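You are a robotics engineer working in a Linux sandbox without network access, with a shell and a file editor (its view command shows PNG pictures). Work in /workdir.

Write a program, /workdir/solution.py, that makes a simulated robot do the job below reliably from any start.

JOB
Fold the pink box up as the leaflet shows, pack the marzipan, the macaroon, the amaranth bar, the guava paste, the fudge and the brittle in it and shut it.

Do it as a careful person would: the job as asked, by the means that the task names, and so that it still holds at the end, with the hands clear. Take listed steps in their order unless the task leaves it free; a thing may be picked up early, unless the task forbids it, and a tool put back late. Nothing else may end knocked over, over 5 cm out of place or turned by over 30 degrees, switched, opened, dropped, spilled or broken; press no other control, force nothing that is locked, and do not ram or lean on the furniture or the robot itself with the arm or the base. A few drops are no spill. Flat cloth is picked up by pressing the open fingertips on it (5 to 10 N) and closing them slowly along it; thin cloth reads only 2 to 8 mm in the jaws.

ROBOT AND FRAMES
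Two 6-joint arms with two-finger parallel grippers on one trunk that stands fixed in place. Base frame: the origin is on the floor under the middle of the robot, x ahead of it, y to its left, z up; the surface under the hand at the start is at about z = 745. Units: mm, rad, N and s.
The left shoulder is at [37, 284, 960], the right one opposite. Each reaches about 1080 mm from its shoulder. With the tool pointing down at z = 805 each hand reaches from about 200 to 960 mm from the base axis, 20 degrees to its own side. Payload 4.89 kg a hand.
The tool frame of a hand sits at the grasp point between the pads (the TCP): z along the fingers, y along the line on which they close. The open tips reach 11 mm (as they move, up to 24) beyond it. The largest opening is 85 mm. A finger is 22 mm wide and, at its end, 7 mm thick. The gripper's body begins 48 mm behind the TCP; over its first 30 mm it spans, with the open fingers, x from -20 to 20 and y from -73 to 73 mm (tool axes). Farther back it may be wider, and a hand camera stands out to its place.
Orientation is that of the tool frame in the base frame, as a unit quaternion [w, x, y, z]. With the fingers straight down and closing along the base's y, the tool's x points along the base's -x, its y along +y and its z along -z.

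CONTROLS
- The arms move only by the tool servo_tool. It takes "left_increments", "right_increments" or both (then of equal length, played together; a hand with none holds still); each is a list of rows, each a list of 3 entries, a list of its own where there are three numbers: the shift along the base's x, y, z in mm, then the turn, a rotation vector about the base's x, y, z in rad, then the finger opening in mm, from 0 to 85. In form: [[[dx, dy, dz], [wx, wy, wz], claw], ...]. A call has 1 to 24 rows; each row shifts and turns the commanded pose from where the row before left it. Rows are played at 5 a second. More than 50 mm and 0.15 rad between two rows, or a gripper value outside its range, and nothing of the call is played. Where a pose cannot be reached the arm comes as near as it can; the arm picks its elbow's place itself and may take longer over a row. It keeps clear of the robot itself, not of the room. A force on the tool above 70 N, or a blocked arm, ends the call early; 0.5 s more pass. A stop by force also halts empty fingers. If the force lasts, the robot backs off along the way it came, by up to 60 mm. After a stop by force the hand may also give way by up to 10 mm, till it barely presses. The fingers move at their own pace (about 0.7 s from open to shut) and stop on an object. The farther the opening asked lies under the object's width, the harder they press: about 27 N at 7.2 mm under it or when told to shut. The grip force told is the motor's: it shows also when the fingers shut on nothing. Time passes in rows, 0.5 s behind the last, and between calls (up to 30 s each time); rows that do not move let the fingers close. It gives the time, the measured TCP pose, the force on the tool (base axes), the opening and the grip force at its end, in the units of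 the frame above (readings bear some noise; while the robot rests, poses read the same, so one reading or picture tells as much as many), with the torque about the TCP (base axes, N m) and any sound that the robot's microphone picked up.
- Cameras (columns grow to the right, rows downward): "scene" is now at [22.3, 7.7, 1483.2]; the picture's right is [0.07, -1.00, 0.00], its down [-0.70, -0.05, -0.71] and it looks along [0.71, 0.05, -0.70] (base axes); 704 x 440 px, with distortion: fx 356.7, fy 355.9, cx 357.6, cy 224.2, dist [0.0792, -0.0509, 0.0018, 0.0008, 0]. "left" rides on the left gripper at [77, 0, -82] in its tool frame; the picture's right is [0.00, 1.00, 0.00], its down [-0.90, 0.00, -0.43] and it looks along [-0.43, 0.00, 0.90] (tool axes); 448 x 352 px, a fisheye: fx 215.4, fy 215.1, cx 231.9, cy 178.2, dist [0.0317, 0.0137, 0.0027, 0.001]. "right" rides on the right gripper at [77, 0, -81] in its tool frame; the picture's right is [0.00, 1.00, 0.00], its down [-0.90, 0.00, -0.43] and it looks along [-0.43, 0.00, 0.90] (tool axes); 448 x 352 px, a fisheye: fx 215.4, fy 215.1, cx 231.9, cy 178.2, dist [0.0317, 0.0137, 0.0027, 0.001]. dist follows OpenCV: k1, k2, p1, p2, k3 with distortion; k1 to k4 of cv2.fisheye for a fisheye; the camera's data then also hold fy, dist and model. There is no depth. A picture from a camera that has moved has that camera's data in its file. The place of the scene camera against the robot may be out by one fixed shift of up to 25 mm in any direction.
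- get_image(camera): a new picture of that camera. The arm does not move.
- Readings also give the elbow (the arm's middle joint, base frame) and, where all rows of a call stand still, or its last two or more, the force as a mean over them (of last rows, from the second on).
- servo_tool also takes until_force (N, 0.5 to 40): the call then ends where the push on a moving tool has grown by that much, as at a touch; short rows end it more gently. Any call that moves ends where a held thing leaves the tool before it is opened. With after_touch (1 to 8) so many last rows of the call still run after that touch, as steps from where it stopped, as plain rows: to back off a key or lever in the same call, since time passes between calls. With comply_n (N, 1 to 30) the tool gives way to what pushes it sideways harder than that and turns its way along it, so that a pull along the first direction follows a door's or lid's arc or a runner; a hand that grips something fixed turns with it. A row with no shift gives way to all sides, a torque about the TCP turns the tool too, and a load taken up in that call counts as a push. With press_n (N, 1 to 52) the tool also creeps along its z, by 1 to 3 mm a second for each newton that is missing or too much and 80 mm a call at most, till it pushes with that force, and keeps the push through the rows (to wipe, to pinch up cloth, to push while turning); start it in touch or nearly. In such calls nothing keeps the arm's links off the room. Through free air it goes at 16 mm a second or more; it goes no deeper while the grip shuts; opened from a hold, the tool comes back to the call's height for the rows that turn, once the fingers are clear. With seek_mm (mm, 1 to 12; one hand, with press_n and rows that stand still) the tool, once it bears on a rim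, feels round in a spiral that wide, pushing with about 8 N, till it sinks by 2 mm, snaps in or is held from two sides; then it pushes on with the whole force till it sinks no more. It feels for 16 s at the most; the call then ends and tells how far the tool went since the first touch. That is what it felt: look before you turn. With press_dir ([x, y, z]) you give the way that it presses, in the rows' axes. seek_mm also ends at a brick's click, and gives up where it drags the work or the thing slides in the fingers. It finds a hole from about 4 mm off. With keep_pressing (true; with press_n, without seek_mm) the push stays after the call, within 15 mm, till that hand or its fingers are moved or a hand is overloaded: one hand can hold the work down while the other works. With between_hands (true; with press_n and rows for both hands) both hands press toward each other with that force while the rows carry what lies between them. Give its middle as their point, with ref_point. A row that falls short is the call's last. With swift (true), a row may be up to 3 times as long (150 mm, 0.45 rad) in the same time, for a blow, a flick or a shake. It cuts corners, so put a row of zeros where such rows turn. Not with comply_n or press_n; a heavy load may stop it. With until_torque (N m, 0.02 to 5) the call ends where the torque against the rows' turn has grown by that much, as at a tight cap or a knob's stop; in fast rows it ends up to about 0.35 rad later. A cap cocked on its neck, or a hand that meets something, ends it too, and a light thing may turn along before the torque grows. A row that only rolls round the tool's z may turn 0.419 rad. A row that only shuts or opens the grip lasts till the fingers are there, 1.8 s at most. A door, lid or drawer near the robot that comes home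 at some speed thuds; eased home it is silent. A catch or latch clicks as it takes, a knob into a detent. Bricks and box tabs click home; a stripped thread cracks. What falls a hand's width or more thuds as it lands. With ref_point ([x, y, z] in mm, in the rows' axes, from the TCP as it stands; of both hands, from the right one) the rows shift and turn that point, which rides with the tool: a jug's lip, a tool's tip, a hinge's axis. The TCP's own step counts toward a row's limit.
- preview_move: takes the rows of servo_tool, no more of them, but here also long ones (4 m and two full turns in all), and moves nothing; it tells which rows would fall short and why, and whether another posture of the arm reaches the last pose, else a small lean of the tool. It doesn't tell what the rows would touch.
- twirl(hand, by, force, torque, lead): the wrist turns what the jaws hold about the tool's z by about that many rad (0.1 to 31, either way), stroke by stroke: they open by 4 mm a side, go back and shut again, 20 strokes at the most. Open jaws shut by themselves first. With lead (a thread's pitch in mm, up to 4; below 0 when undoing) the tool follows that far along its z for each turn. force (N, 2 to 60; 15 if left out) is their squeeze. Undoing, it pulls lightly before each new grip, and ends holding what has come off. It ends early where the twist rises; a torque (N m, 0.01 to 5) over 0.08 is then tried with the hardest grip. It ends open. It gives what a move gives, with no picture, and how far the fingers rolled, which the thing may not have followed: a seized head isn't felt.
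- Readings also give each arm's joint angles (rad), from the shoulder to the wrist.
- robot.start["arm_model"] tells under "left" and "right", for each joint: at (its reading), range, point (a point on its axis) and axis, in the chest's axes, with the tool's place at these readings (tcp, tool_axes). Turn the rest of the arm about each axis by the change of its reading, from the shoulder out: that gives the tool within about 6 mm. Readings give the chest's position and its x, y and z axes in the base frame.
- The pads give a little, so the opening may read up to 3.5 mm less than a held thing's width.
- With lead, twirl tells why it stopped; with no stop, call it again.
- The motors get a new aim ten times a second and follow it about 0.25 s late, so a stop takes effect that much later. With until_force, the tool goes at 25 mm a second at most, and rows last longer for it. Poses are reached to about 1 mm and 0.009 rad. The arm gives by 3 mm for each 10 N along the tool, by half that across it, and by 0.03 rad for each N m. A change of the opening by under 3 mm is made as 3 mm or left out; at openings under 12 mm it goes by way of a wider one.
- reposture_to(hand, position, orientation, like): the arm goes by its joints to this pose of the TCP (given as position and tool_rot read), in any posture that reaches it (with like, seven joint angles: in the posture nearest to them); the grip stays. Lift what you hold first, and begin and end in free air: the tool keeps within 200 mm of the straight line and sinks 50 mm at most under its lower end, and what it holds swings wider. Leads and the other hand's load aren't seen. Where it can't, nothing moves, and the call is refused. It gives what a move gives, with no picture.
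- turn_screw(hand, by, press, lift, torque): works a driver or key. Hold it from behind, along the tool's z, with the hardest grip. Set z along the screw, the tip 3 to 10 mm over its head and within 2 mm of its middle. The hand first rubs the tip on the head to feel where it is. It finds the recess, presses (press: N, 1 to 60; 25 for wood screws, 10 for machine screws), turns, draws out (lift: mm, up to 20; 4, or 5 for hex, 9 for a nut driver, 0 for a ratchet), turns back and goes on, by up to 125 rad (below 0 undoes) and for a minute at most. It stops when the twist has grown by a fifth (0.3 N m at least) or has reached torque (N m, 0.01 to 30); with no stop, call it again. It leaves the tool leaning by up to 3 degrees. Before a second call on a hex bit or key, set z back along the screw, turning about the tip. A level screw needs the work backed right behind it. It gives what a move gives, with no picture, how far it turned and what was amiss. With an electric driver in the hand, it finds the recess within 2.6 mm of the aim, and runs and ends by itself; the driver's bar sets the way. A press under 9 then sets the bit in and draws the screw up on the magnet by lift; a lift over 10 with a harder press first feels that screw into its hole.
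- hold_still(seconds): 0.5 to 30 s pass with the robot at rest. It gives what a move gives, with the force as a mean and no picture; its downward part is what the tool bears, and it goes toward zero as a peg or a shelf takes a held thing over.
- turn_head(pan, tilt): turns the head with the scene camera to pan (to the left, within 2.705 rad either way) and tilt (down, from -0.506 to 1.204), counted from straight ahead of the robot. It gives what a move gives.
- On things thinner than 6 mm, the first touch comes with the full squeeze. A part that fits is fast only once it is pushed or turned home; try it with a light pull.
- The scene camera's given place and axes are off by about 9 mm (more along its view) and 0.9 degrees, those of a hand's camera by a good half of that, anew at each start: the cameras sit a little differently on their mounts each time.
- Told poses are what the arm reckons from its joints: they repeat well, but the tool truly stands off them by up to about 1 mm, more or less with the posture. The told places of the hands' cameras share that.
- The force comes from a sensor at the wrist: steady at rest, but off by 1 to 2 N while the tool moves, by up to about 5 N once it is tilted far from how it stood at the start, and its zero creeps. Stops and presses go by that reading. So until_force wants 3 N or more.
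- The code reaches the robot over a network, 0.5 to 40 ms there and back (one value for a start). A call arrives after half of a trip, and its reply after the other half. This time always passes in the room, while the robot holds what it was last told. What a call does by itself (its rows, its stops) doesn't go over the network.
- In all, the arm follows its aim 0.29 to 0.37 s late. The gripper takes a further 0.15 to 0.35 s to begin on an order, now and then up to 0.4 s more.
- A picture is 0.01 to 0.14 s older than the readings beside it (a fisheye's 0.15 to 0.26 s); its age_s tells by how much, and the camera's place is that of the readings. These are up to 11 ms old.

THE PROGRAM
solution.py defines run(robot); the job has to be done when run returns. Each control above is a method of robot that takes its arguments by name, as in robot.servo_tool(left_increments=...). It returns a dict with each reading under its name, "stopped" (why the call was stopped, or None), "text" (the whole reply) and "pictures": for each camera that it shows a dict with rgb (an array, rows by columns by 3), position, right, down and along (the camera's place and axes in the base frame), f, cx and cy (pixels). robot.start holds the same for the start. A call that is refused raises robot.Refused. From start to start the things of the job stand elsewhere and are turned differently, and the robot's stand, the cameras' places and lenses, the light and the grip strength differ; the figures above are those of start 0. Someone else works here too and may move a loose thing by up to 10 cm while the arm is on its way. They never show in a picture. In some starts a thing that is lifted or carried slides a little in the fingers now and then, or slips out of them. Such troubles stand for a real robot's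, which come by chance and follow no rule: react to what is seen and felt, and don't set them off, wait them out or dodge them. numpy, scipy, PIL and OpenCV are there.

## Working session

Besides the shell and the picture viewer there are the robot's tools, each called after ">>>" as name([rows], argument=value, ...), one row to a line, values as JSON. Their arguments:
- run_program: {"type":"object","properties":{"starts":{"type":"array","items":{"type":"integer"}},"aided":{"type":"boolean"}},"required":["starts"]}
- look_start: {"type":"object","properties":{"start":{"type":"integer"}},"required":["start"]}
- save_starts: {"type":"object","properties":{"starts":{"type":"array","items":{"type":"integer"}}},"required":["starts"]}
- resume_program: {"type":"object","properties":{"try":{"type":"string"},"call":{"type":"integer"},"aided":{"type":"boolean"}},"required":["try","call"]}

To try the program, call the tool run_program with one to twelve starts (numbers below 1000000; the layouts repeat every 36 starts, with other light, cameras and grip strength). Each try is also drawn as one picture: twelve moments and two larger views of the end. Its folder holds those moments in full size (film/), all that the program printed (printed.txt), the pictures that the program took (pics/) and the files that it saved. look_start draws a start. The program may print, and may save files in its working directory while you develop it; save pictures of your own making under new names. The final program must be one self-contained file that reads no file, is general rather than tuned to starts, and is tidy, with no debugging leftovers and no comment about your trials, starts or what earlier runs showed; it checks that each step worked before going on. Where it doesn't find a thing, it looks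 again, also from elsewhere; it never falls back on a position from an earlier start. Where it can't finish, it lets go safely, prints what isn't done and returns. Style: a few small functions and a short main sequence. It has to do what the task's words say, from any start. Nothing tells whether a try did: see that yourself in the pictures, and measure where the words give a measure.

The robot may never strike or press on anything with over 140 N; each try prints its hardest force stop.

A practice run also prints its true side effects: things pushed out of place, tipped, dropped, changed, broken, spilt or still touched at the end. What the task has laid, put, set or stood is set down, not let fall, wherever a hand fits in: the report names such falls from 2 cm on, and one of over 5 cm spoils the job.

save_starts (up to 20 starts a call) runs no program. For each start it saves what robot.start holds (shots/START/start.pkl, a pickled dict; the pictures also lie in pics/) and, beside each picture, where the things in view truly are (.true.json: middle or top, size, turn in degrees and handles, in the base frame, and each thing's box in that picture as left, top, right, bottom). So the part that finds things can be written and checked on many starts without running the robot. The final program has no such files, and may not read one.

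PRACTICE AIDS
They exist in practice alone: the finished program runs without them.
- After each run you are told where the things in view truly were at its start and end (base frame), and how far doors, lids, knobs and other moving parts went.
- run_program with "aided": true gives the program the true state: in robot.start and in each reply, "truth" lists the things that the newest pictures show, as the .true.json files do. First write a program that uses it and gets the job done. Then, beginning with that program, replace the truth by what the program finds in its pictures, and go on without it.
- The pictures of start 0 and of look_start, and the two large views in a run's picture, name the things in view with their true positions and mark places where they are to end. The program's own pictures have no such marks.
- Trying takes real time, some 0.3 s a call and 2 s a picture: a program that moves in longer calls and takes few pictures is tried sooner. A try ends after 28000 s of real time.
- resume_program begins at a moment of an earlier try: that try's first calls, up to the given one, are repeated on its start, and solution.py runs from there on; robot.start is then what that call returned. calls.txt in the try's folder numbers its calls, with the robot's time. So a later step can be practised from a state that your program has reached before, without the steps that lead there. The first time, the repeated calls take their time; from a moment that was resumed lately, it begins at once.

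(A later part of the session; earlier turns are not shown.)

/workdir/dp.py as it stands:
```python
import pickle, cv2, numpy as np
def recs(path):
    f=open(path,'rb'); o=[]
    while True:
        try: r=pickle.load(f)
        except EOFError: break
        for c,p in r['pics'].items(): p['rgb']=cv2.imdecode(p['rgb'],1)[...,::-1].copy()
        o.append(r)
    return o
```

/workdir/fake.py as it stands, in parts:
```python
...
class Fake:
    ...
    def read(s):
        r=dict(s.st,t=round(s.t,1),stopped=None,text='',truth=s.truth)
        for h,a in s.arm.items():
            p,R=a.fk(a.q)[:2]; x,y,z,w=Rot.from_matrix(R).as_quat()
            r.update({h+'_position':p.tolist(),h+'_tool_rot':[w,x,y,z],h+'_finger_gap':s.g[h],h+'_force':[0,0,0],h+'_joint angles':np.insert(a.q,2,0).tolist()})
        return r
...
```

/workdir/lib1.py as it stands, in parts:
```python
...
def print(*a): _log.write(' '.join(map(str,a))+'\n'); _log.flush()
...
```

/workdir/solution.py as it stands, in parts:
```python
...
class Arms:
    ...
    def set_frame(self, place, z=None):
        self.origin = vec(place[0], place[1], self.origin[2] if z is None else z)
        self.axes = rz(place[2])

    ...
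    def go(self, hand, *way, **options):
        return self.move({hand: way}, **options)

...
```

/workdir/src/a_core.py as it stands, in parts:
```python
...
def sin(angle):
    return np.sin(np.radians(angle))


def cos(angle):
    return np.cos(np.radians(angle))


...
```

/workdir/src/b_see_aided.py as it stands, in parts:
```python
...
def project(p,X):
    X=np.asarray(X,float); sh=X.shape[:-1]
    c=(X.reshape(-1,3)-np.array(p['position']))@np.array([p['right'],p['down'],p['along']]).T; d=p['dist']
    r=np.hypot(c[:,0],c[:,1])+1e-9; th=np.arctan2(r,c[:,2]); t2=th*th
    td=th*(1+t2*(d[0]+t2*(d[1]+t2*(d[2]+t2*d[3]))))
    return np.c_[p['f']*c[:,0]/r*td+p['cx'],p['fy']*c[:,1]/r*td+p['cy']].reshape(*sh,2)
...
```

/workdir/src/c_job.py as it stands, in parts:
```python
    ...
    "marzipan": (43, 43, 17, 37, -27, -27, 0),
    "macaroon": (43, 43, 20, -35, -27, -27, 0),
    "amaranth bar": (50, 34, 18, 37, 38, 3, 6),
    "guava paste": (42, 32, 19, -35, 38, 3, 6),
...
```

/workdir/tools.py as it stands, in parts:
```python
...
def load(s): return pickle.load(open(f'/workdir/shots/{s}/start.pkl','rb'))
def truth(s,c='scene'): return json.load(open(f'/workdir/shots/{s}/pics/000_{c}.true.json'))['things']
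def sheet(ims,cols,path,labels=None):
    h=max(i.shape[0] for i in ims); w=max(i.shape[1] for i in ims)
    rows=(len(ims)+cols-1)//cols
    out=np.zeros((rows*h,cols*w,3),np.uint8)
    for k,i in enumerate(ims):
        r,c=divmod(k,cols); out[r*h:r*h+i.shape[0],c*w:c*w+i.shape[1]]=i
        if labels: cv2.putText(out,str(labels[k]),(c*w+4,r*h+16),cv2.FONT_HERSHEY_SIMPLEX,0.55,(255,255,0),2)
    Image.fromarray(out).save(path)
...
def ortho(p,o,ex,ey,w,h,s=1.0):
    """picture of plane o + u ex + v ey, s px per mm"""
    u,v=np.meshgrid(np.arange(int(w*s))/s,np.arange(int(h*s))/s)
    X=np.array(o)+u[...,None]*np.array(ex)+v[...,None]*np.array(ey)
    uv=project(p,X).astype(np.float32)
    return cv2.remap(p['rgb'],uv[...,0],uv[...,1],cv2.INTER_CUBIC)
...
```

```bash
cd /workdir && for r in 022_start5 022_start28 024_start5; do grep -E "grip (marz|guava)|down (marz|guava)" -B1 runs/$r/log.txt | grep -E "grip|down|STOPPED" | cut -c1-70; done; python3 -c "
from dp import *
for d in ('022_start5','022_start28','024_start5'):
  for r in recs(f'runs/{d}/data.pkl'):
    if r['tag'].split()[0] in('lifted','above') and r['tag'].split()[1] in('marzipan','guava'): print(d,r['tag'],r['last']['right_finger_gap'],r['last']['right_finger_force'])
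r=recs('runs/024_start5/data.pkl')[-1]; print(r['truth']['guava paste'],r['truth']['marzipan'])
"; sed -n '/LOOK held/,/LOOK back ears/p' runs/023_start93/log.txt | cut -c1-130; cat runs/023_start200/calls.txt | sed -n '38,48p'; sed -n 1,60p fake.py | cut -c1-200
```

```text
   grip marzipan 40.6 4.2
[349.2] down marzipan |r [38 -27 10] F[0 0 1] g41 box 695 210 y19 fw=8
   STOPPED stopped in row 1 (right hand): the held thing left the tool
   grip guava paste 28.8 2.8
[401.4] down guava paste |r [-35 3 11] F[0 0 0] g29 box 695 210 y19 bw
   grip marzipan 41.3 3.7
[335.5] down marzipan |r [37 -27 10] F[0 0 0] g41 box 749 168 y25 fw=8
   grip guava paste 29.2 2.5
[390.7] down guava paste |r [-37 3 14] F[0 1 1] g29 box 749 168 y25 bw
   grip marzipan 40.6 4.9
[347.9] down marzipan |r [37 -27 11] F[0 0 0] g41 box 694 210 y19 bw=3
   grip guava paste 25.0 19.8
   STOPPED stopped in row 3 (right hand): the held thing left the tool
[400.3] down guava paste |r [-35 4 12] F[0 1 2] g28 box 694 210 y19 bw
022_start5 lifted marzipan 40.6 5.0
022_start5 above marzipan 40.6 4.5
022_start5 lifted guava paste 28.8 2.5
022_start5 above guava paste 28.8 2.9
022_start28 lifted marzipan 41.3 4.3
022_start28 above marzipan 41.3 3.5
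022_start28 lifted guava paste 29.2 2.2
022_start28 above guava paste 29.2 2.4
{'name': 'guava paste', 'centre': [925.0, -58.0, 763.0], 'size': [42.0, 32.0, 19.0], 'yaw': 11.0, 'tilt': 0, 'foot_top_z': [754.0, 773.0], 't': None} {'name': 'marzipan', 'centre': [748.0, 175.0, 756.0], 'size': [43.0, 43.0, 17.0], 'yaw': 2.0, 'tilt': 0, 'foot_top_z': [748.0, 765.0], 't': None}
[78.2] LOOK held |l [-49 41 132] F[-1 0 0] g85 |r [0 -47 8] F[-7 -6 35] g0 box 738 317 y-14 
[85.6] over |l [-45 10 30] F[-5 0 7] g32 box 739 317 y-14 lbe=-6 lfe=-6 ls=138 
[93.1] LOOK side |l [-50 40 131] F[0 0 -1] g85 |r [0 -46 8] F[-4 -3 34] g0 box 739 317 y-14 ls=80 
[97.8] edge [125.9   9.9   2.3] |l [96 10 5] F[2 0 2] g61 box 739 317 y-14 ls=80 
   ASTRAY left [-12.2   3.6   1.1]
[100.7] peeled |l [78 11 38] F[-1 0 -1] g60 box 739 317 y-14 ls=80 
[107.3] over |l [45 10 26] F[0 0 -1] g30 box 739 317 y-14 ls=80 
[114.7] LOOK side |l [50 40 130] F[0 1 0] g85 |r [0 -46 8] F[-3 -3 34] g0 box 739 317 y-14 ls=80 
[119.6] ear over |l [83 67 18] F[0 0 0] g17 box 739 318 y-14 ls=80 
[127.0] ear over |l [-83 67 18] F[-2 1 1] g17 box 740 317 y-14 lbe=161 ls=91 
[130.4] LOOK back ears |l [-1 69 140] F[0 0 -1] g85 |r [-1 -46 8] F[-2 0 36] g0 box 740 317 y-14 lbe=88 ls=80 
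38 46.8 s servo_tool
39 48.7 s servo_tool
40 49.7 s hold_still
41 54.2 s hold_still
42 57.4 s servo_tool
43 58.5 s servo_tool
44 58.5 s get_image
45 58.6 s get_image
46 61.7 s servo_tool
47 63.7 s servo_tool
48 65.6 s servo_tool
"""offline stand-in: kinematics only"""
import numpy as np, pickle, json, copy, sys
from scipy.spatial.transform import Rotation as Rot
def rod(a,t):
    K=np.array([[0,-a[2],a[1]],[a[2],0,-a[0]],[-a[1],a[0],0]]); return np.eye(3)+np.sin(t)*K+(1-np.cos(t))*K@K
class Arm:
    def __init__(s,m,chest):
        k=[0,1,3,4,5,6]; s.q0=np.array(m['at'])[k]; s.rng=np.array(m['range'])[k]; s.P=np.array(m['point'])[k]+chest
        s.A=np.array(m['axis'])[k]; s.A/=np.linalg.norm(s.A,axis=1)[:,None]; s.tcp=np.array(m['tcp'])+chest; s.R=Rot.from_matrix(np.array(m['tool_axes']).T).as_matrix(); s.q=s.q0.copy()
    def fk(s,q):
        R=np.eye(3); t=np.zeros(3); P=[];A=[]
        for p,a,d in zip(s.P,s.A,q-s.q0):
            P.append(R@p+t); A.append(R@a); M=rod(a,d); t=t+R@(p-M@p); R=R@M
        return R@s.tcp+t,R@s.R,np.array(P),np.array(A)
    def ik(s,p,R):
        q=s.q.copy()
        for i in range(40):
            p1,R1,P,A=s.fk(q); e=np.r_[(p-p1)/300,Rot.from_matrix(R@R1.T).as_rotvec()]
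            if np.abs(e).max()<2e-4: break
            J=np.r_[np.cross(A,p1-P).T/300,A.T]; d=np.linalg.solve(J.T@J+1e-3*np.eye(6),J.T@e); q=np.clip(q+d/max(1,np.abs(d).max()/0.3),*s.rng.T)
        dq=np.abs(q-s.q).max(); s.q=q; return np.linalg.norm(e[:3])*300,np.linalg.norm(e[3:]),dq
    def balls(s,g):
        p,R,P,A=s.fk(s.q); L=[]
        for y in (-1,1):
            L+=[(p+R@[0,y*(g/2+5),z],12) for z in (12,-5)]+[(p+R@[0,y*(g*0.42+26),-38],15),(p+R@[0,y*(50+g*0.08),-68],16)]
        L+=[(p+R@[0,0,z],r) for z,r in ((-65,25),(-100,42),(-140,45),(-180,45))]+[(p+R@[80,y,-93],22) for y in (-8,8)]+[(p+R@[-38,0,-95],22)]
        w=p-R[:,2]*242
        L+=[(w,52),((w+P[4])/2,52),(P[4],52),(P[3],55)]+[(P[3]+(P[2]-P[3])*k,48) for k in (.25,.5,.75,1)]
        return np.array([l[0] for l in L]),np.array([l[1] for l in L])
NAMES='tip pad link knuckle tip pad link knuckle palm body body2 body3 cam cam block w3 w23 w2 w1 fore fore fore elbow'.split()
class Refused(Exception): pass
class Fake:
    Refused=Refused
    def __init__(s,start=0,box=None,say=print):
        s.st=pickle.load(open(f'/workdir/shots/{start}/start.pkl','rb')); s.say=say; s.n=0; s.t=0
        s.arm={h:Arm(s.st['arm_model'][h],np.array([0,0,960.])) for h in ('left','right')}
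        s.cmd={h:s.arm[h].fk(s.arm[h].q)[:2] for h in s.arm}; s.g={h:85. for h in s.arm}
        s.truth=[t for t in json.load(open(f'/workdir/shots/{start}/pics/000_scene.true.json'))['things']]
        if box: s.truth[0]=dict(s.truth[0],centre=[box[0],box[1],746],yaw=box[2])
        s.start=s.read()
    def read(s):
        r=dict(s.st,t=round(s.t,1),stopped=None,text='',truth=s.truth)
        for h,a in s.arm.items():
            p,R=a.fk(a.q)[:2]; x,y,z,w=Rot.from_matrix(R).as_quat()
            r.update({h+'_position':p.tolist(),h+'_tool_rot':[w,x,y,z],h+'_finger_gap':s.g[h],h+'_force':[0,0,0],h+'_joint angles':np.insert(a.q,2,0).tolist()})
        return r
    def servo_tool(s,left_increments=None,right_increments=None,**kw):
        s.n+=1; rows={h:r for h,r in (('left',left_increments),('right',right_increments)) if r}; n=len(next(iter(rows.values()))); bad=[]; gap=1e9; low=1e9; mdq=0; ext=0
        assert n<=24
        for i in range(n):
            for h,r in rows.items():
                d,w,g=r[i]; assert np.linalg.norm(d)<=50.01 and np.linalg.norm(w)<=0.1501 and 0<=g<=85,(r[i])
                p,R=s.cmd[h]; s.cmd[h]=(p+d,Rot.from_rotvec(w).as_matrix()@R); s.g[h]=g
                e,a,dq=s.arm[h].ik(*s.cmd[h]); mdq=max(mdq,dq)
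                if e>1 or a>0.01: bad.append((h[0],i,round(e),float(round(a,2)),s.arm[h].q.round(1).tolist()))
            (A,ra),(B,rb)=[s.arm[h].balls(s.g[h]) for h in s.arm]
            D=np.linalg.norm(A[:,None]-B[None],axis=2)-ra[:,None]-rb[None]
            if D.min()<gap: gap=D.min(); who=[NAMES[k] for k in np.unravel_index(D.argmin(),D.shape)]
            for h in rows:
                C,rc=s.arm[h].balls(s.g[h]); z=C[:,2]-rc-745; z[[0,1,4,5]]=999; ext=max(ext,(C[:,0]+rc).max())
```

```bash
cd /workdir && sed -n '33,39p' runs/023_start200/calls.txt | tr '\n' ';'; python3 - <<'E'
from dp import *; from fake import *
import os
R=recs('runs/023_start200/data.pkl')
for r in R:
    if r['tag'] in('held','side'): print(r['tag'],r['last']['left_joint angles'],r['last']['left_elbow'], r['last']['right_elbow'])
print([ (k,v['range']) for k,v in [('l',pickle.load(open('shots/20/start.pkl','rb'))['arm_model']['left'])]])
os.makedirs('/tmp/q/start20',exist_ok=True); src=open('solution.py').read(); os.chdir('/tmp/q/start20'); G={}; exec(src,G)
f=Fake(20,(684,342,-16),print); a=G['Arms'](f); a.set_frame((684,342,-16)); G['show']=lambda *a:None
G['hold_floor'](a,'right',-55,G['rx'](35)@G['rz'](90)@G['DOWN'],35); a.go('left',(G['vec'](-50,40,130),G['FINGERS_ACROSS'],85))
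ik=Arm.ik
def ik2(s,p,R):
    r=ik(s,p,R); print(p.round(),s.q.round(2),np.round(r,2)); return r
Arm.ik=ik2
import io,contextlib
b=io.StringIO()
with contextlib.redirect_stdout(b): G['fold_side'](a,-1)
print('\n'.join(b.getvalue().split('\n')[:24:2]))
E
```

```text
33 40.5 s servo_tool;34 41.8 s servo_tool;35 44.1 s servo_tool;36 44.1 s get_image;37 44.2 s get_image;38 46.8 s servo_tool;39 48.7 s servo_tool;held [-0.188, 0.37, 0.0, 1.82, 2.189, 1.571, -2.039] [213.0, 441.9, 1356.0] [369.0, -193.0, 1143.8]
side [-0.187, 0.37, 0.0, 1.82, 2.189, 1.573, -2.035] [212.1, 442.1, 1355.9] [370.1, -192.8, 1142.0]
side [-0.112, 0.595, 0.0, 1.466, 2.058, 1.571, -1.995] [296.7, 439.9, 1311.9] [369.1, -191.7, 1142.0]
[('l', [[-2.96706, 2.96706], [-1.65806, 1.95477], [0.0, 0.0], [0.03491, 2.86234], [-1.15192, 4.76475], [-2.96706, 2.96706], [-3.05433, 3.05433]])]
[631. 394. 879.] [-0.22  0.31  1.98  2.41  1.51 -2.07] [0.01 0.   0.22]
[599. 394. 865.] [-0.31  0.25  2.27  2.87  1.35 -2.12] [0.03 0.   0.24]
[568. 395. 851.] [-0.43  0.33  2.52  3.41  1.15 -2.15] [0.   0.   0.29]
[536. 395. 837.] [-0.59  0.68  2.68  4.11  0.9  -2.17] [0.   0.   0.37]
[536. 395. 767.] [-0.59  1.01  2.61  4.36  0.9  -2.17] [0.02 0.   0.15]
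[567. 386. 774.] [-0.49  0.91  2.53  4.22  0.97 -2.09] [0.   0.   0.06]
[574. 384. 786.] [-0.41  0.66  2.51  3.79  1.12 -2.12] [0.01 0.   0.21]
[584. 381. 795.] [-0.33  0.49  2.42  3.38  1.26 -2.11] [0.02 0.   0.2 ]
[598. 377. 801.] [-0.26  0.41  2.28  3.02  1.38 -2.08] [0.01 0.   0.17]
[613. 373. 802.] [-0.2   0.42  2.12  2.7   1.49 -2.04] [0.01 0.   0.16]
[623. 370. 807.] [-0.17  0.44  2.02  2.54  1.53 -2.02] [0.05 0.   0.02]
[626. 369. 808.] [-0.16  0.44  2.01  2.53  1.53 -2.01] [0. 0. 0.]
```

View /workdir/runs/023_start200/film.png

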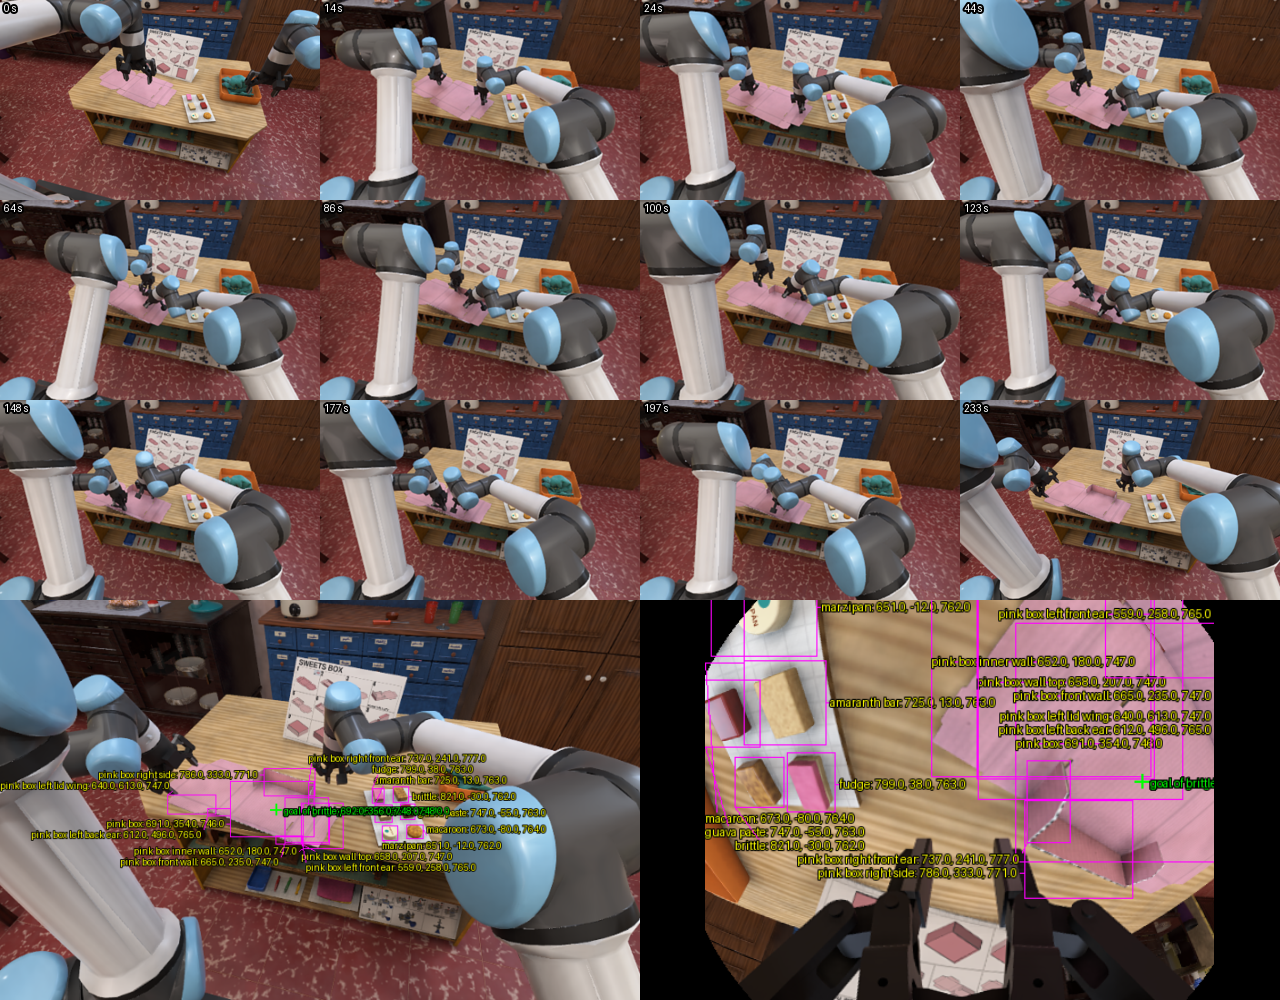

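```bash
cd /workdir && python3 -c "
from dp import *; from tools import *
R=recs('runs/022_start5/data.pkl')
ims=[];L=[]
seen={}
for r in R:
    k=r['tag']; seen[k]=seen.get(k,0)+1
    if (k,seen[k]) in [('survey',1),('calib',2),('held',1),('side',2),('back ears',1),('front ears',1),('front locked',1),('turned',1),('back',1),('squeezed',2),('squeezed',3),('open',1)]:
        for c in('left','right'): ims.append(cv2.resize(r['pics'][c]['rgb'],(336,264),interpolation=cv2.INTER_AREA)); L.append(k+' '+c[0])
sheet(ims,6,'t.png',L)"
```

```text
(no output)
```

View /workdir/t.png

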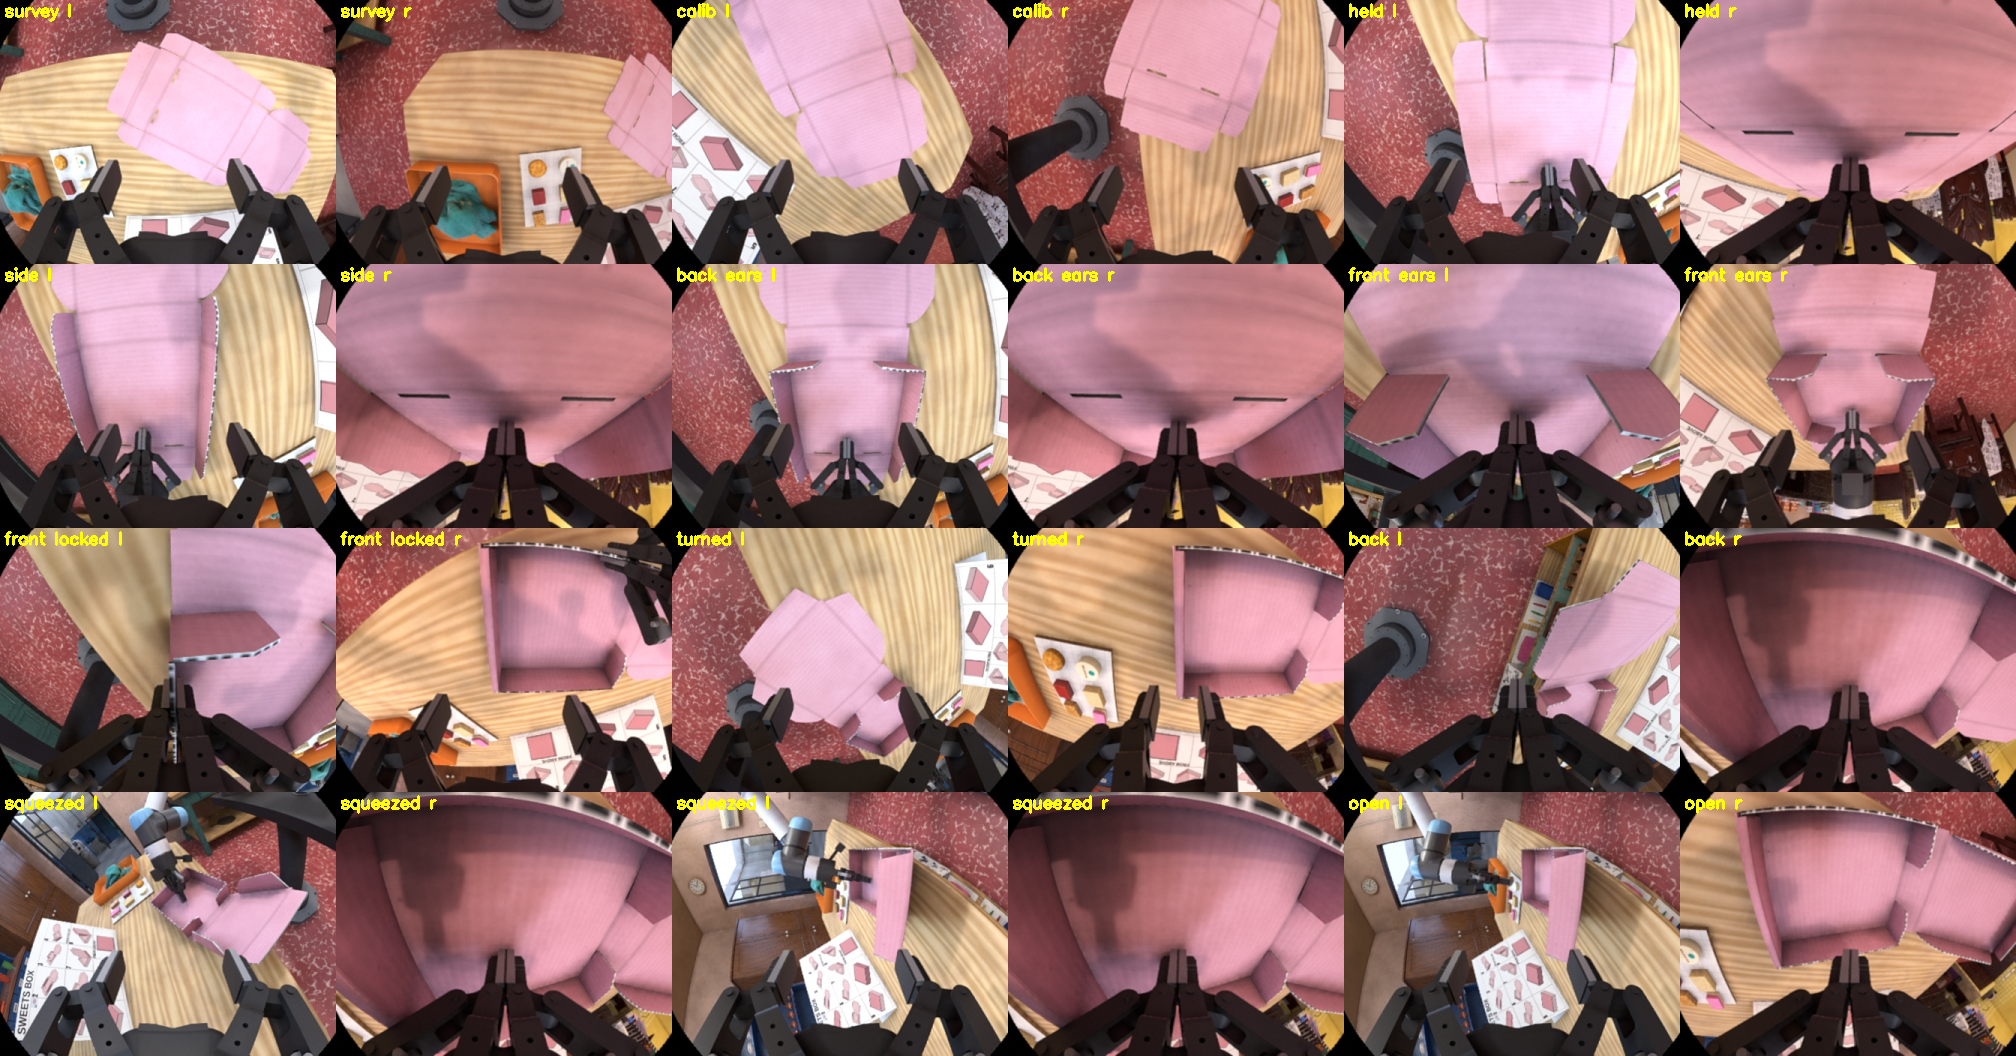

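```bash
cd /workdir && python3 -c "
from dp import *; from tools import *
import glob
ims=[];L=[]
S=[]
for s in range(36):
    for c in('left','right'):
        p=load(s)['pictures'][c]; im=np.asarray(p['rgb']); S.append((s,c,im))
import itertools
st=np.array([[ (im.min(2)>245).mean(), (im.max(2)>253).mean(), *np.median(im[60:200,100:350].reshape(-1,3),0)] for s,c,im in S])
order=list(np.argsort(-st[:,1])[:8])+list(np.argsort(st[:,2])[:2])+list(np.argsort(st[:,4]/st[:,3])[[0,1,-1,-2]])
for k in order[:12]:
    s,c,im=S[k]; ims.append(cv2.resize(im,(336,264),interpolation=cv2.INTER_AREA)); L.append(f'{s}{c[0]}')
for d in ['022_start28','022_start29','022_start20','023_start93','023_start65','023_start200']:
    r=[r for r in recs(f'runs/{d}/data.pkl') if r['tag']=='calib'][0]
    for c in('left','right'): ims.append(cv2.resize(r['pics'][c]['rgb'],(336,264),interpolation=cv2.INTER_AREA)); L.append(d[9:]+c[0])
sheet(ims,6,'t.png',L)"
```

```text
(no output)
```

View /workdir/t.png

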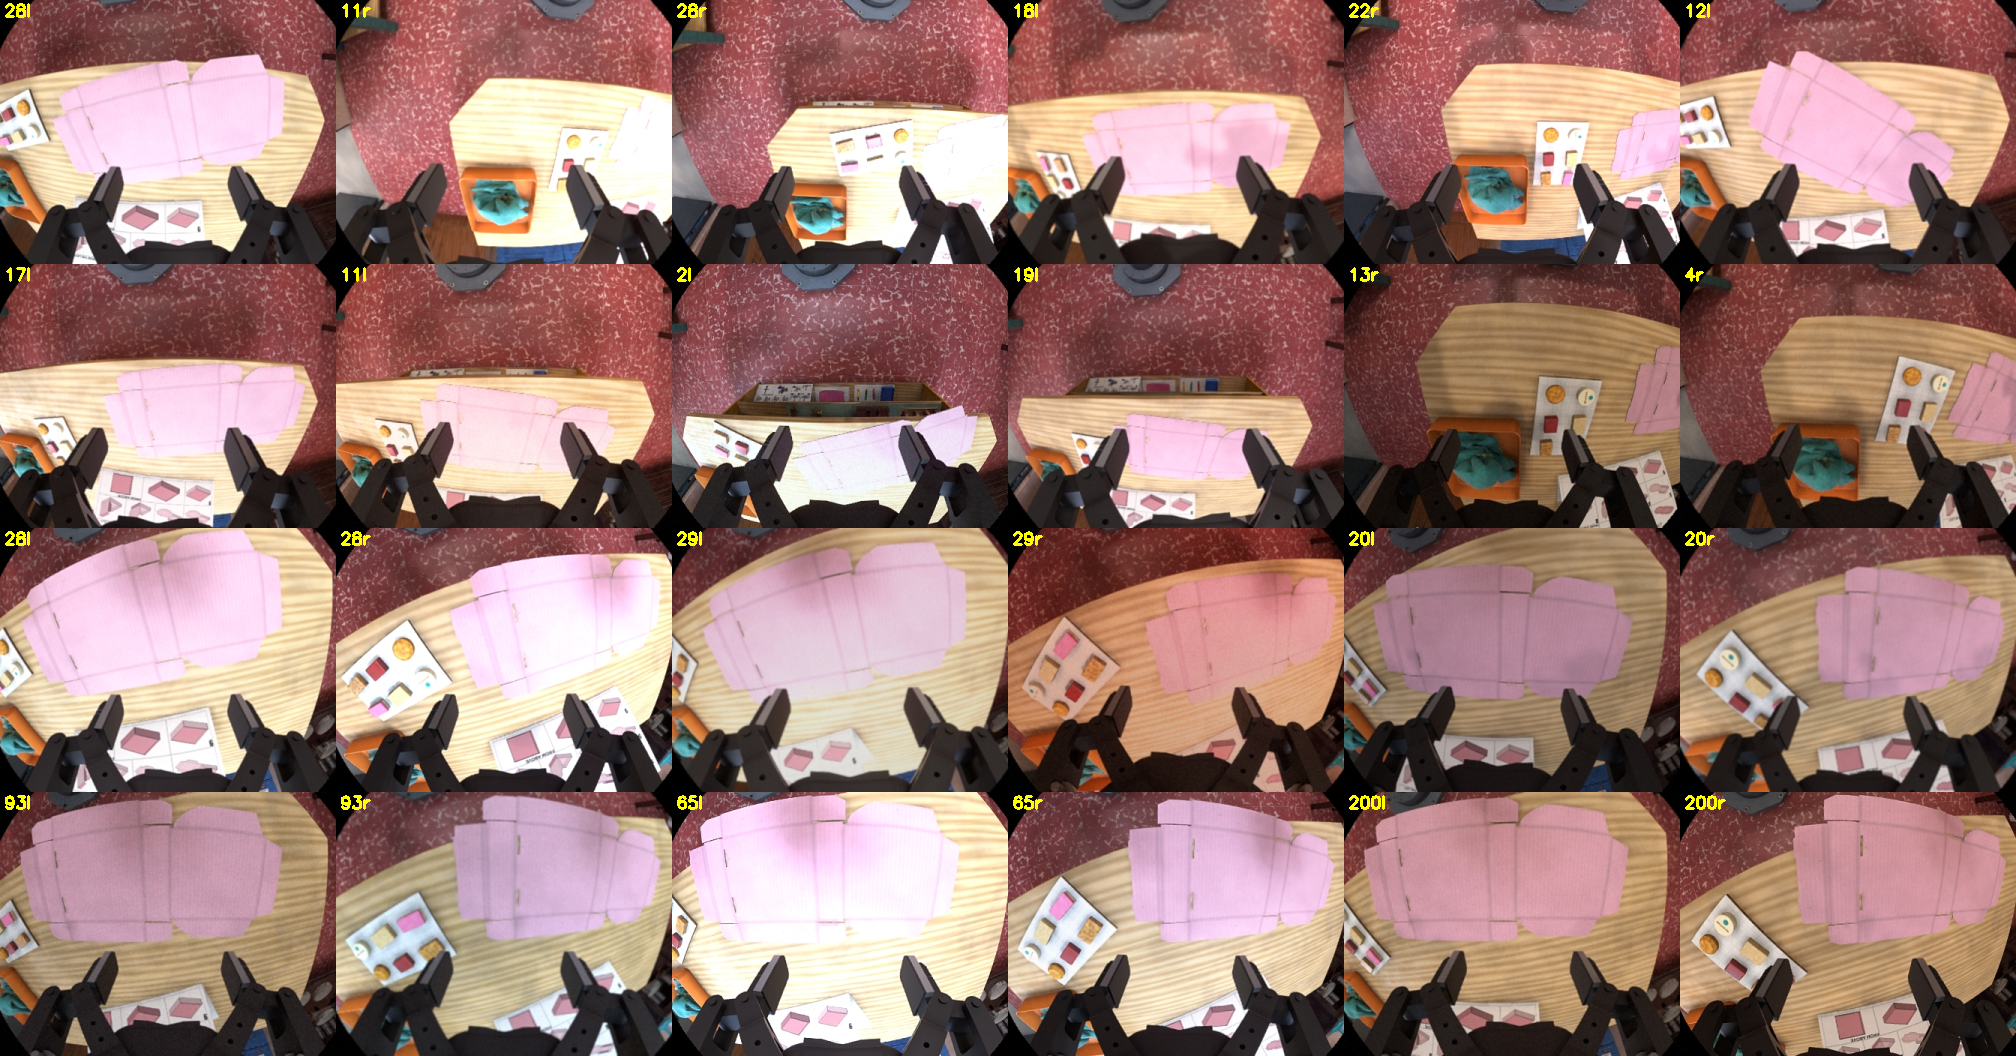

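```bash
cd /workdir && python3 -c "
from dp import *; from tools import *
ims=[];L=[]
for d in ['022_start5','022_start28']:
  for r in recs(f'runs/{d}/data.pkl'):
    if r['tag'] in('board','over marzipan','over fudge','above guava paste'): ims.append(r['pics']['right']['rgb']); L.append(d[9:]+r['tag'])
sheet(ims,4,'t.png',L)"
```

```text
(no output)
```

View /workdir/t.png

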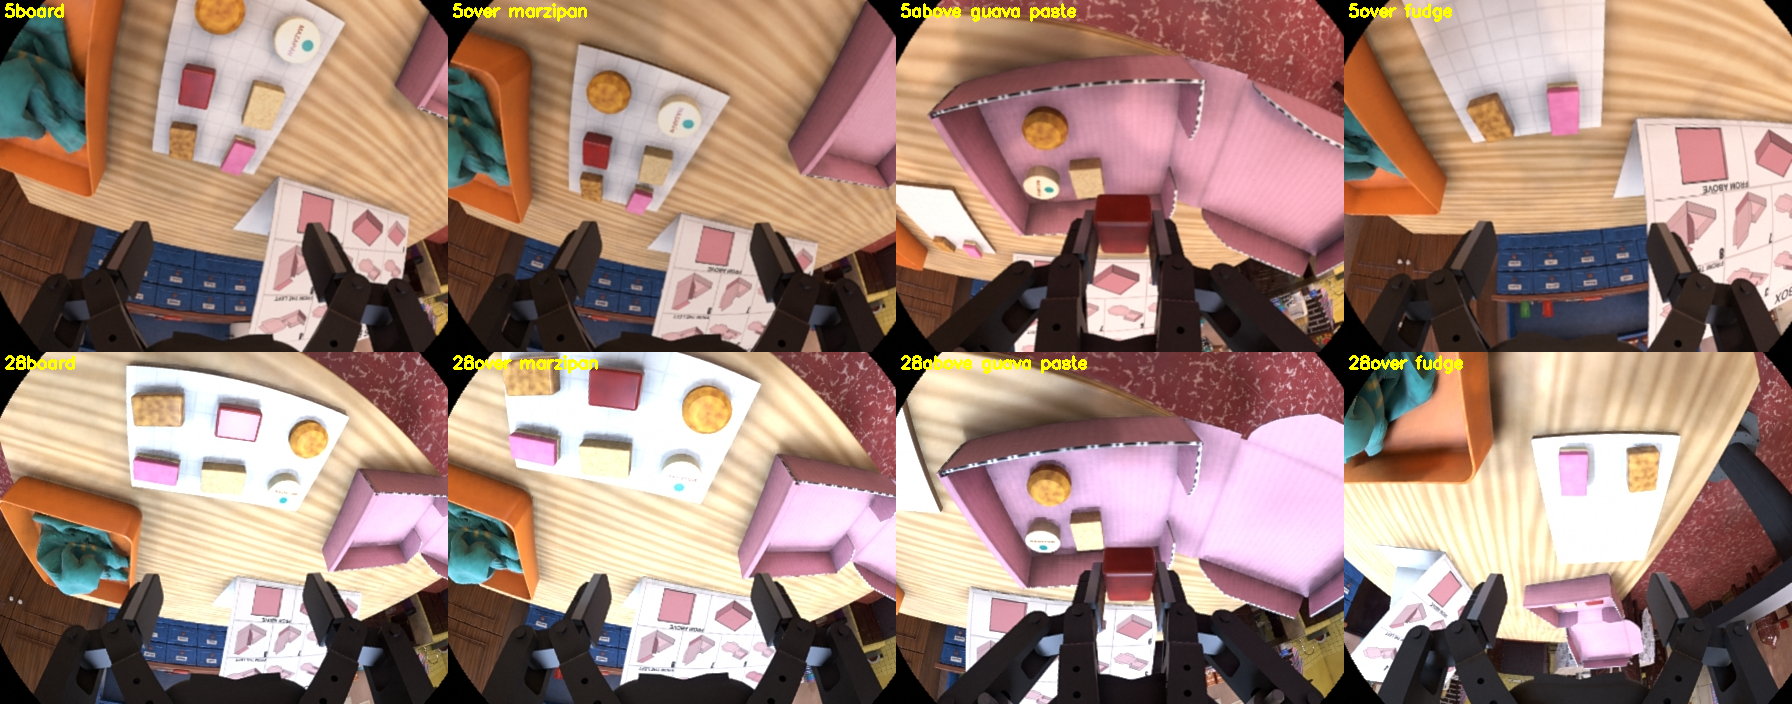

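```bash
cd /workdir && cat > views.py <<'E'
from dp import *; from tools import *
import glob, os
def allviews():
    if os.path.exists('/tmp/views.pkl'): return pickle.load(open('/tmp/views.pkl','rb'))
    V=[]
    for d in sorted(glob.glob('runs/02[2-9]_*')+glob.glob('runs/0[3-9]*')):
        if not os.path.exists(d+'/data.pkl'): continue
        for i,r in enumerate(recs(d+'/data.pkl')): r['run']=d[5:]; r['i']=i; V.append(r)
    pickle.dump(V,open('/tmp/views.pkl','wb')); return V
E
python3 - <<'E'
from views import *
import matplotlib; matplotlib.use('Agg'); import matplotlib.pyplot as plt
V=allviews(); N=['marzipan','macaroon','amaranth bar','guava paste','fudge','brittle']; D={n:[] for n in N+['board']}
def samp(p,X):
    uv=project(p,X); 
    if (uv<3).any() or (uv[:,0]>444).any() or (uv[:,1]>215).any(): return None
    return p['rgb'][uv[:,1].round().astype(int),uv[:,0].round().astype(int)].astype(float)
g=np.array([(a,b,0) for a in range(-10,11,4) for b in range(-10,11,4)],float)
P=[(r['pics']['right'],r['pics']['right']['truth']) for r in V if 'right' in r['pics'] and r['tag'].split()[0] in('survey','calib','drag','board','over','turned')]+[(load(s)['pictures']['right'],truth(s,'right')) for s in range(36)]
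for p,T in P:
    p['rgb']=np.asarray(p['rgb']); T={t['name']:t for t in T}
    X=np.array([(x,y,745) for x in range(690,980,8) for y in range(-400,400,8)],float); uv=project(p,X); ok=(uv>3).all(1)&(uv[:,0]<444)&(uv[:,1]<215)
    if ok.sum()<200: continue
    w=p['rgb'][uv[ok,1].astype(int),uv[ok,0].astype(int)].astype(float); c=np.log(w[:,2]+8)-np.log(w[:,1]+8); w=w[w[:,1]>60]; c=c[:len(w)] if 0 else np.log(w[:,2]+8)-np.log(w[:,1]+8)
    wood=np.median(w[(c<np.percentile(c,40))],0)
    for n in N:
        if n in T and T[n]['foot_top_z'][0]>752:
            s=samp(p,g+[*T[n]['centre'][:2],T[n]['foot_top_z'][1]])
            if s is not None and np.median(s[:,0])>70: D[n].append(np.log(np.median(s,0)+8)-np.log(wood+8))
    if 'amaranth bar' in T and 'guava paste' in T:
        s=samp(p,g*0.4+[*(np.array(T['amaranth bar']['centre'][:2])+T['guava paste']['centre'][:2])/2,754])
        if s is not None and np.median(s[:,0])>70: D['board'].append(np.log(np.median(s,0)+8)-np.log(wood+8))
f,ax=plt.subplots(1,2,figsize=(13,6))
for n,d in D.items():
    d=np.array(d); F=np.c_[d[:,0]-d[:,1],d[:,2]-d[:,1],d[:,1]]; print(n,len(d),np.median(F,0).round(2),np.percentile(F,5,0).round(2),np.percentile(F,95,0).round(2))
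    ax[0].plot(F[:,0],F[:,1],'.',label=n); ax[1].plot(F[:,2],F[:,1],'.')
ax[0].legend(); plt.tight_layout(); plt.savefig('t.png',dpi=80)
E
```

```text
Traceback (most recent call last):
  File "<stdin>", line 2, in <module>
ModuleNotFoundError: No module named 'matplotlib'
```

View /workdir/t.png

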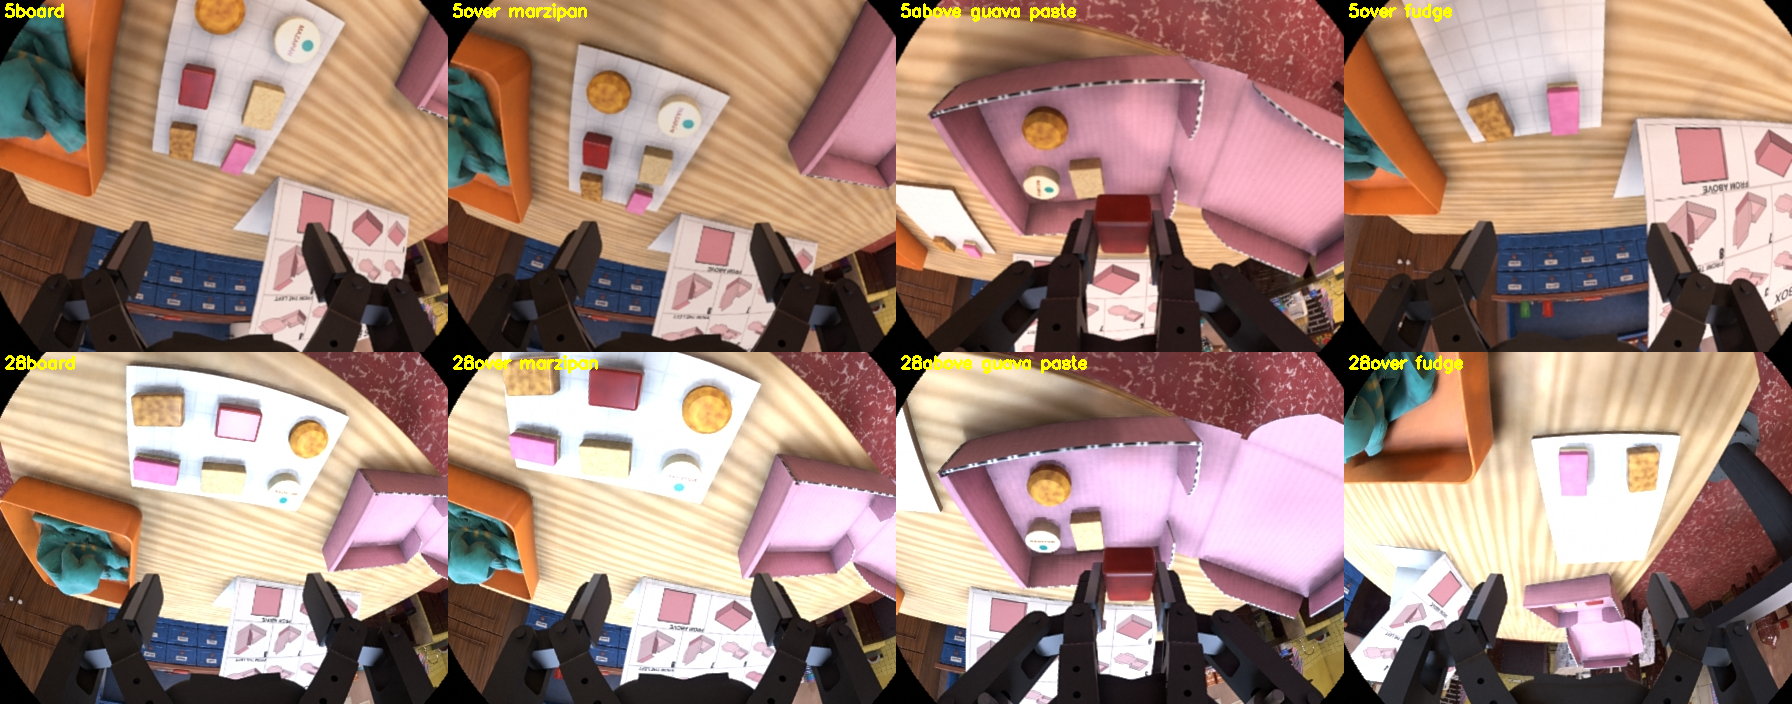

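```bash
cd /workdir && cat > st.py <<'E'
from views import *
V=allviews(); N=['marzipan','macaroon','amaranth bar','guava paste','fudge','brittle']; D={n:[] for n in N+['board','card']}
def samp(p,X):
    uv=project(p,X); 
    if (uv<3).any() or (uv[:,0]>444).any() or (uv[:,1]>215).any(): return None
    return p['rgb'][uv[:,1].round().astype(int),uv[:,0].round().astype(int)].astype(float)
g=np.array([(a,b,0) for a in range(-10,11,4) for b in range(-10,11,4)],float)
P=[(r['pics']['right'],r['pics']['right']['truth']) for r in V if 'right' in r['pics'] and r['tag'].split()[0] in('survey','calib','drag','board','over','turned')]+[(load(s)['pictures']['right'],truth(s,'right')) for s in range(36)]
for p,T in P:
    p['rgb']=np.asarray(p['rgb']); T={t['name']:t for t in T}
    X=np.array([(x,y,745) for x in range(690,980,8) for y in range(-400,400,8)],float); uv=project(p,X); ok=(uv>3).all(1)&(uv[:,0]<444)&(uv[:,1]<215)
    if ok.sum()<200: continue
    w=p['rgb'][uv[ok,1].astype(int),uv[ok,0].astype(int)].astype(float); w=w[w[:,1]>60]; c=np.log(w[:,2]+8)-np.log(w[:,1]+8)
    wood=np.median(w[(c<np.percentile(c,40))],0)
    def add(n,s):
        if s is not None and np.median(s[:,0])>70: D[n].append(np.log(np.median(s,0)+8)-np.log(wood+8))
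    for n in N:
        if n in T and T[n]['foot_top_z'][0]>752: add(n,samp(p,g+[*T[n]['centre'][:2],T[n]['foot_top_z'][1]]))
    if 'amaranth bar' in T and 'guava paste' in T: add('board',samp(p,g*0.4+[*(np.array(T['amaranth bar']['centre'][:2])+T['guava paste']['centre'][:2])/2,754]))
    if 'pink box' in T: add('card',samp(p,g+T['pink box']['centre']))
for n,d in D.items():
    d=np.array(d); F=np.c_[d[:,0]-d[:,1],d[:,2]-d[:,1],d[:,1]]; print(n,len(d),np.median(F,0).round(2),np.percentile(F,8,0).round(2),np.percentile(F,92,0).round(2))
E
python3 st.py
```

```text
marzipan 47 [-0.16  0.18  0.32] [-0.22  0.13  0.15] [-0.09  0.24  0.41]
macaroon 41 [ 0.1  -0.37 -0.03] [-0.   -0.45 -0.1 ] [ 0.18 -0.22  0.06]
amaranth bar 47 [-0.07  0.02  0.19] [-0.15 -0.01  0.05] [-0.04  0.1   0.29]
guava paste 46 [ 0.49  0.32 -0.67] [ 0.07  0.21 -1.04] [ 0.78  0.42 -0.04]
fudge 48 [ 0.28  0.52 -0.13] [ 0.11  0.41 -0.21] [ 0.34  0.6  -0.02]
brittle 53 [ 0.07 -0.18 -0.11] [-0.   -0.23 -0.2 ] [0.12 0.13 0.04]
board 57 [-0.16  0.27  0.2 ] [-0.23  0.12  0.04] [-0.06  0.33  0.3 ]
card 86 [0.08 0.35 0.03] [-0.02  0.23 -0.02] [0.11 0.41 0.12]
```

```bash
cd /workdir && python3 - <<'E'
from views import *
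V=allviews()
r=[r for r in V if r['run']=='023_start200' and r['tag']=='calib'][0]
t=r['truth']['pink box']; a=np.radians(t['yaw']); ex=np.array([np.cos(a),np.sin(a),0]); ey=np.array([-np.sin(a),np.cos(a),0]); o=np.array([*t['centre'][:2],748.])
A=ortho(r['pics']['right'],o-160*ex-220*ey,ey,ex,300,320,3); B=ortho(r['pics']['left'],o-160*ex+80*ey,ey,ex,310,320,3)
im=np.hstack([A,B])
for y in range(-200,400,50): cv2.line(im,((y+220)*3,0),((y+220)*3,12),(0,0,0)); cv2.putText(im,str(y),((y+220)*3,24),0,0.45,(255,255,255),1)
for x in range(-150,160,50): cv2.line(im,(0,(x+160)*3),(12,(x+160)*3),(0,0,0)); cv2.putText(im,str(x),(14,(x+160)*3),0,0.45,(255,255,255),1)
Image.fromarray(im).save('t.png')
E
```

```text
(no output)
```

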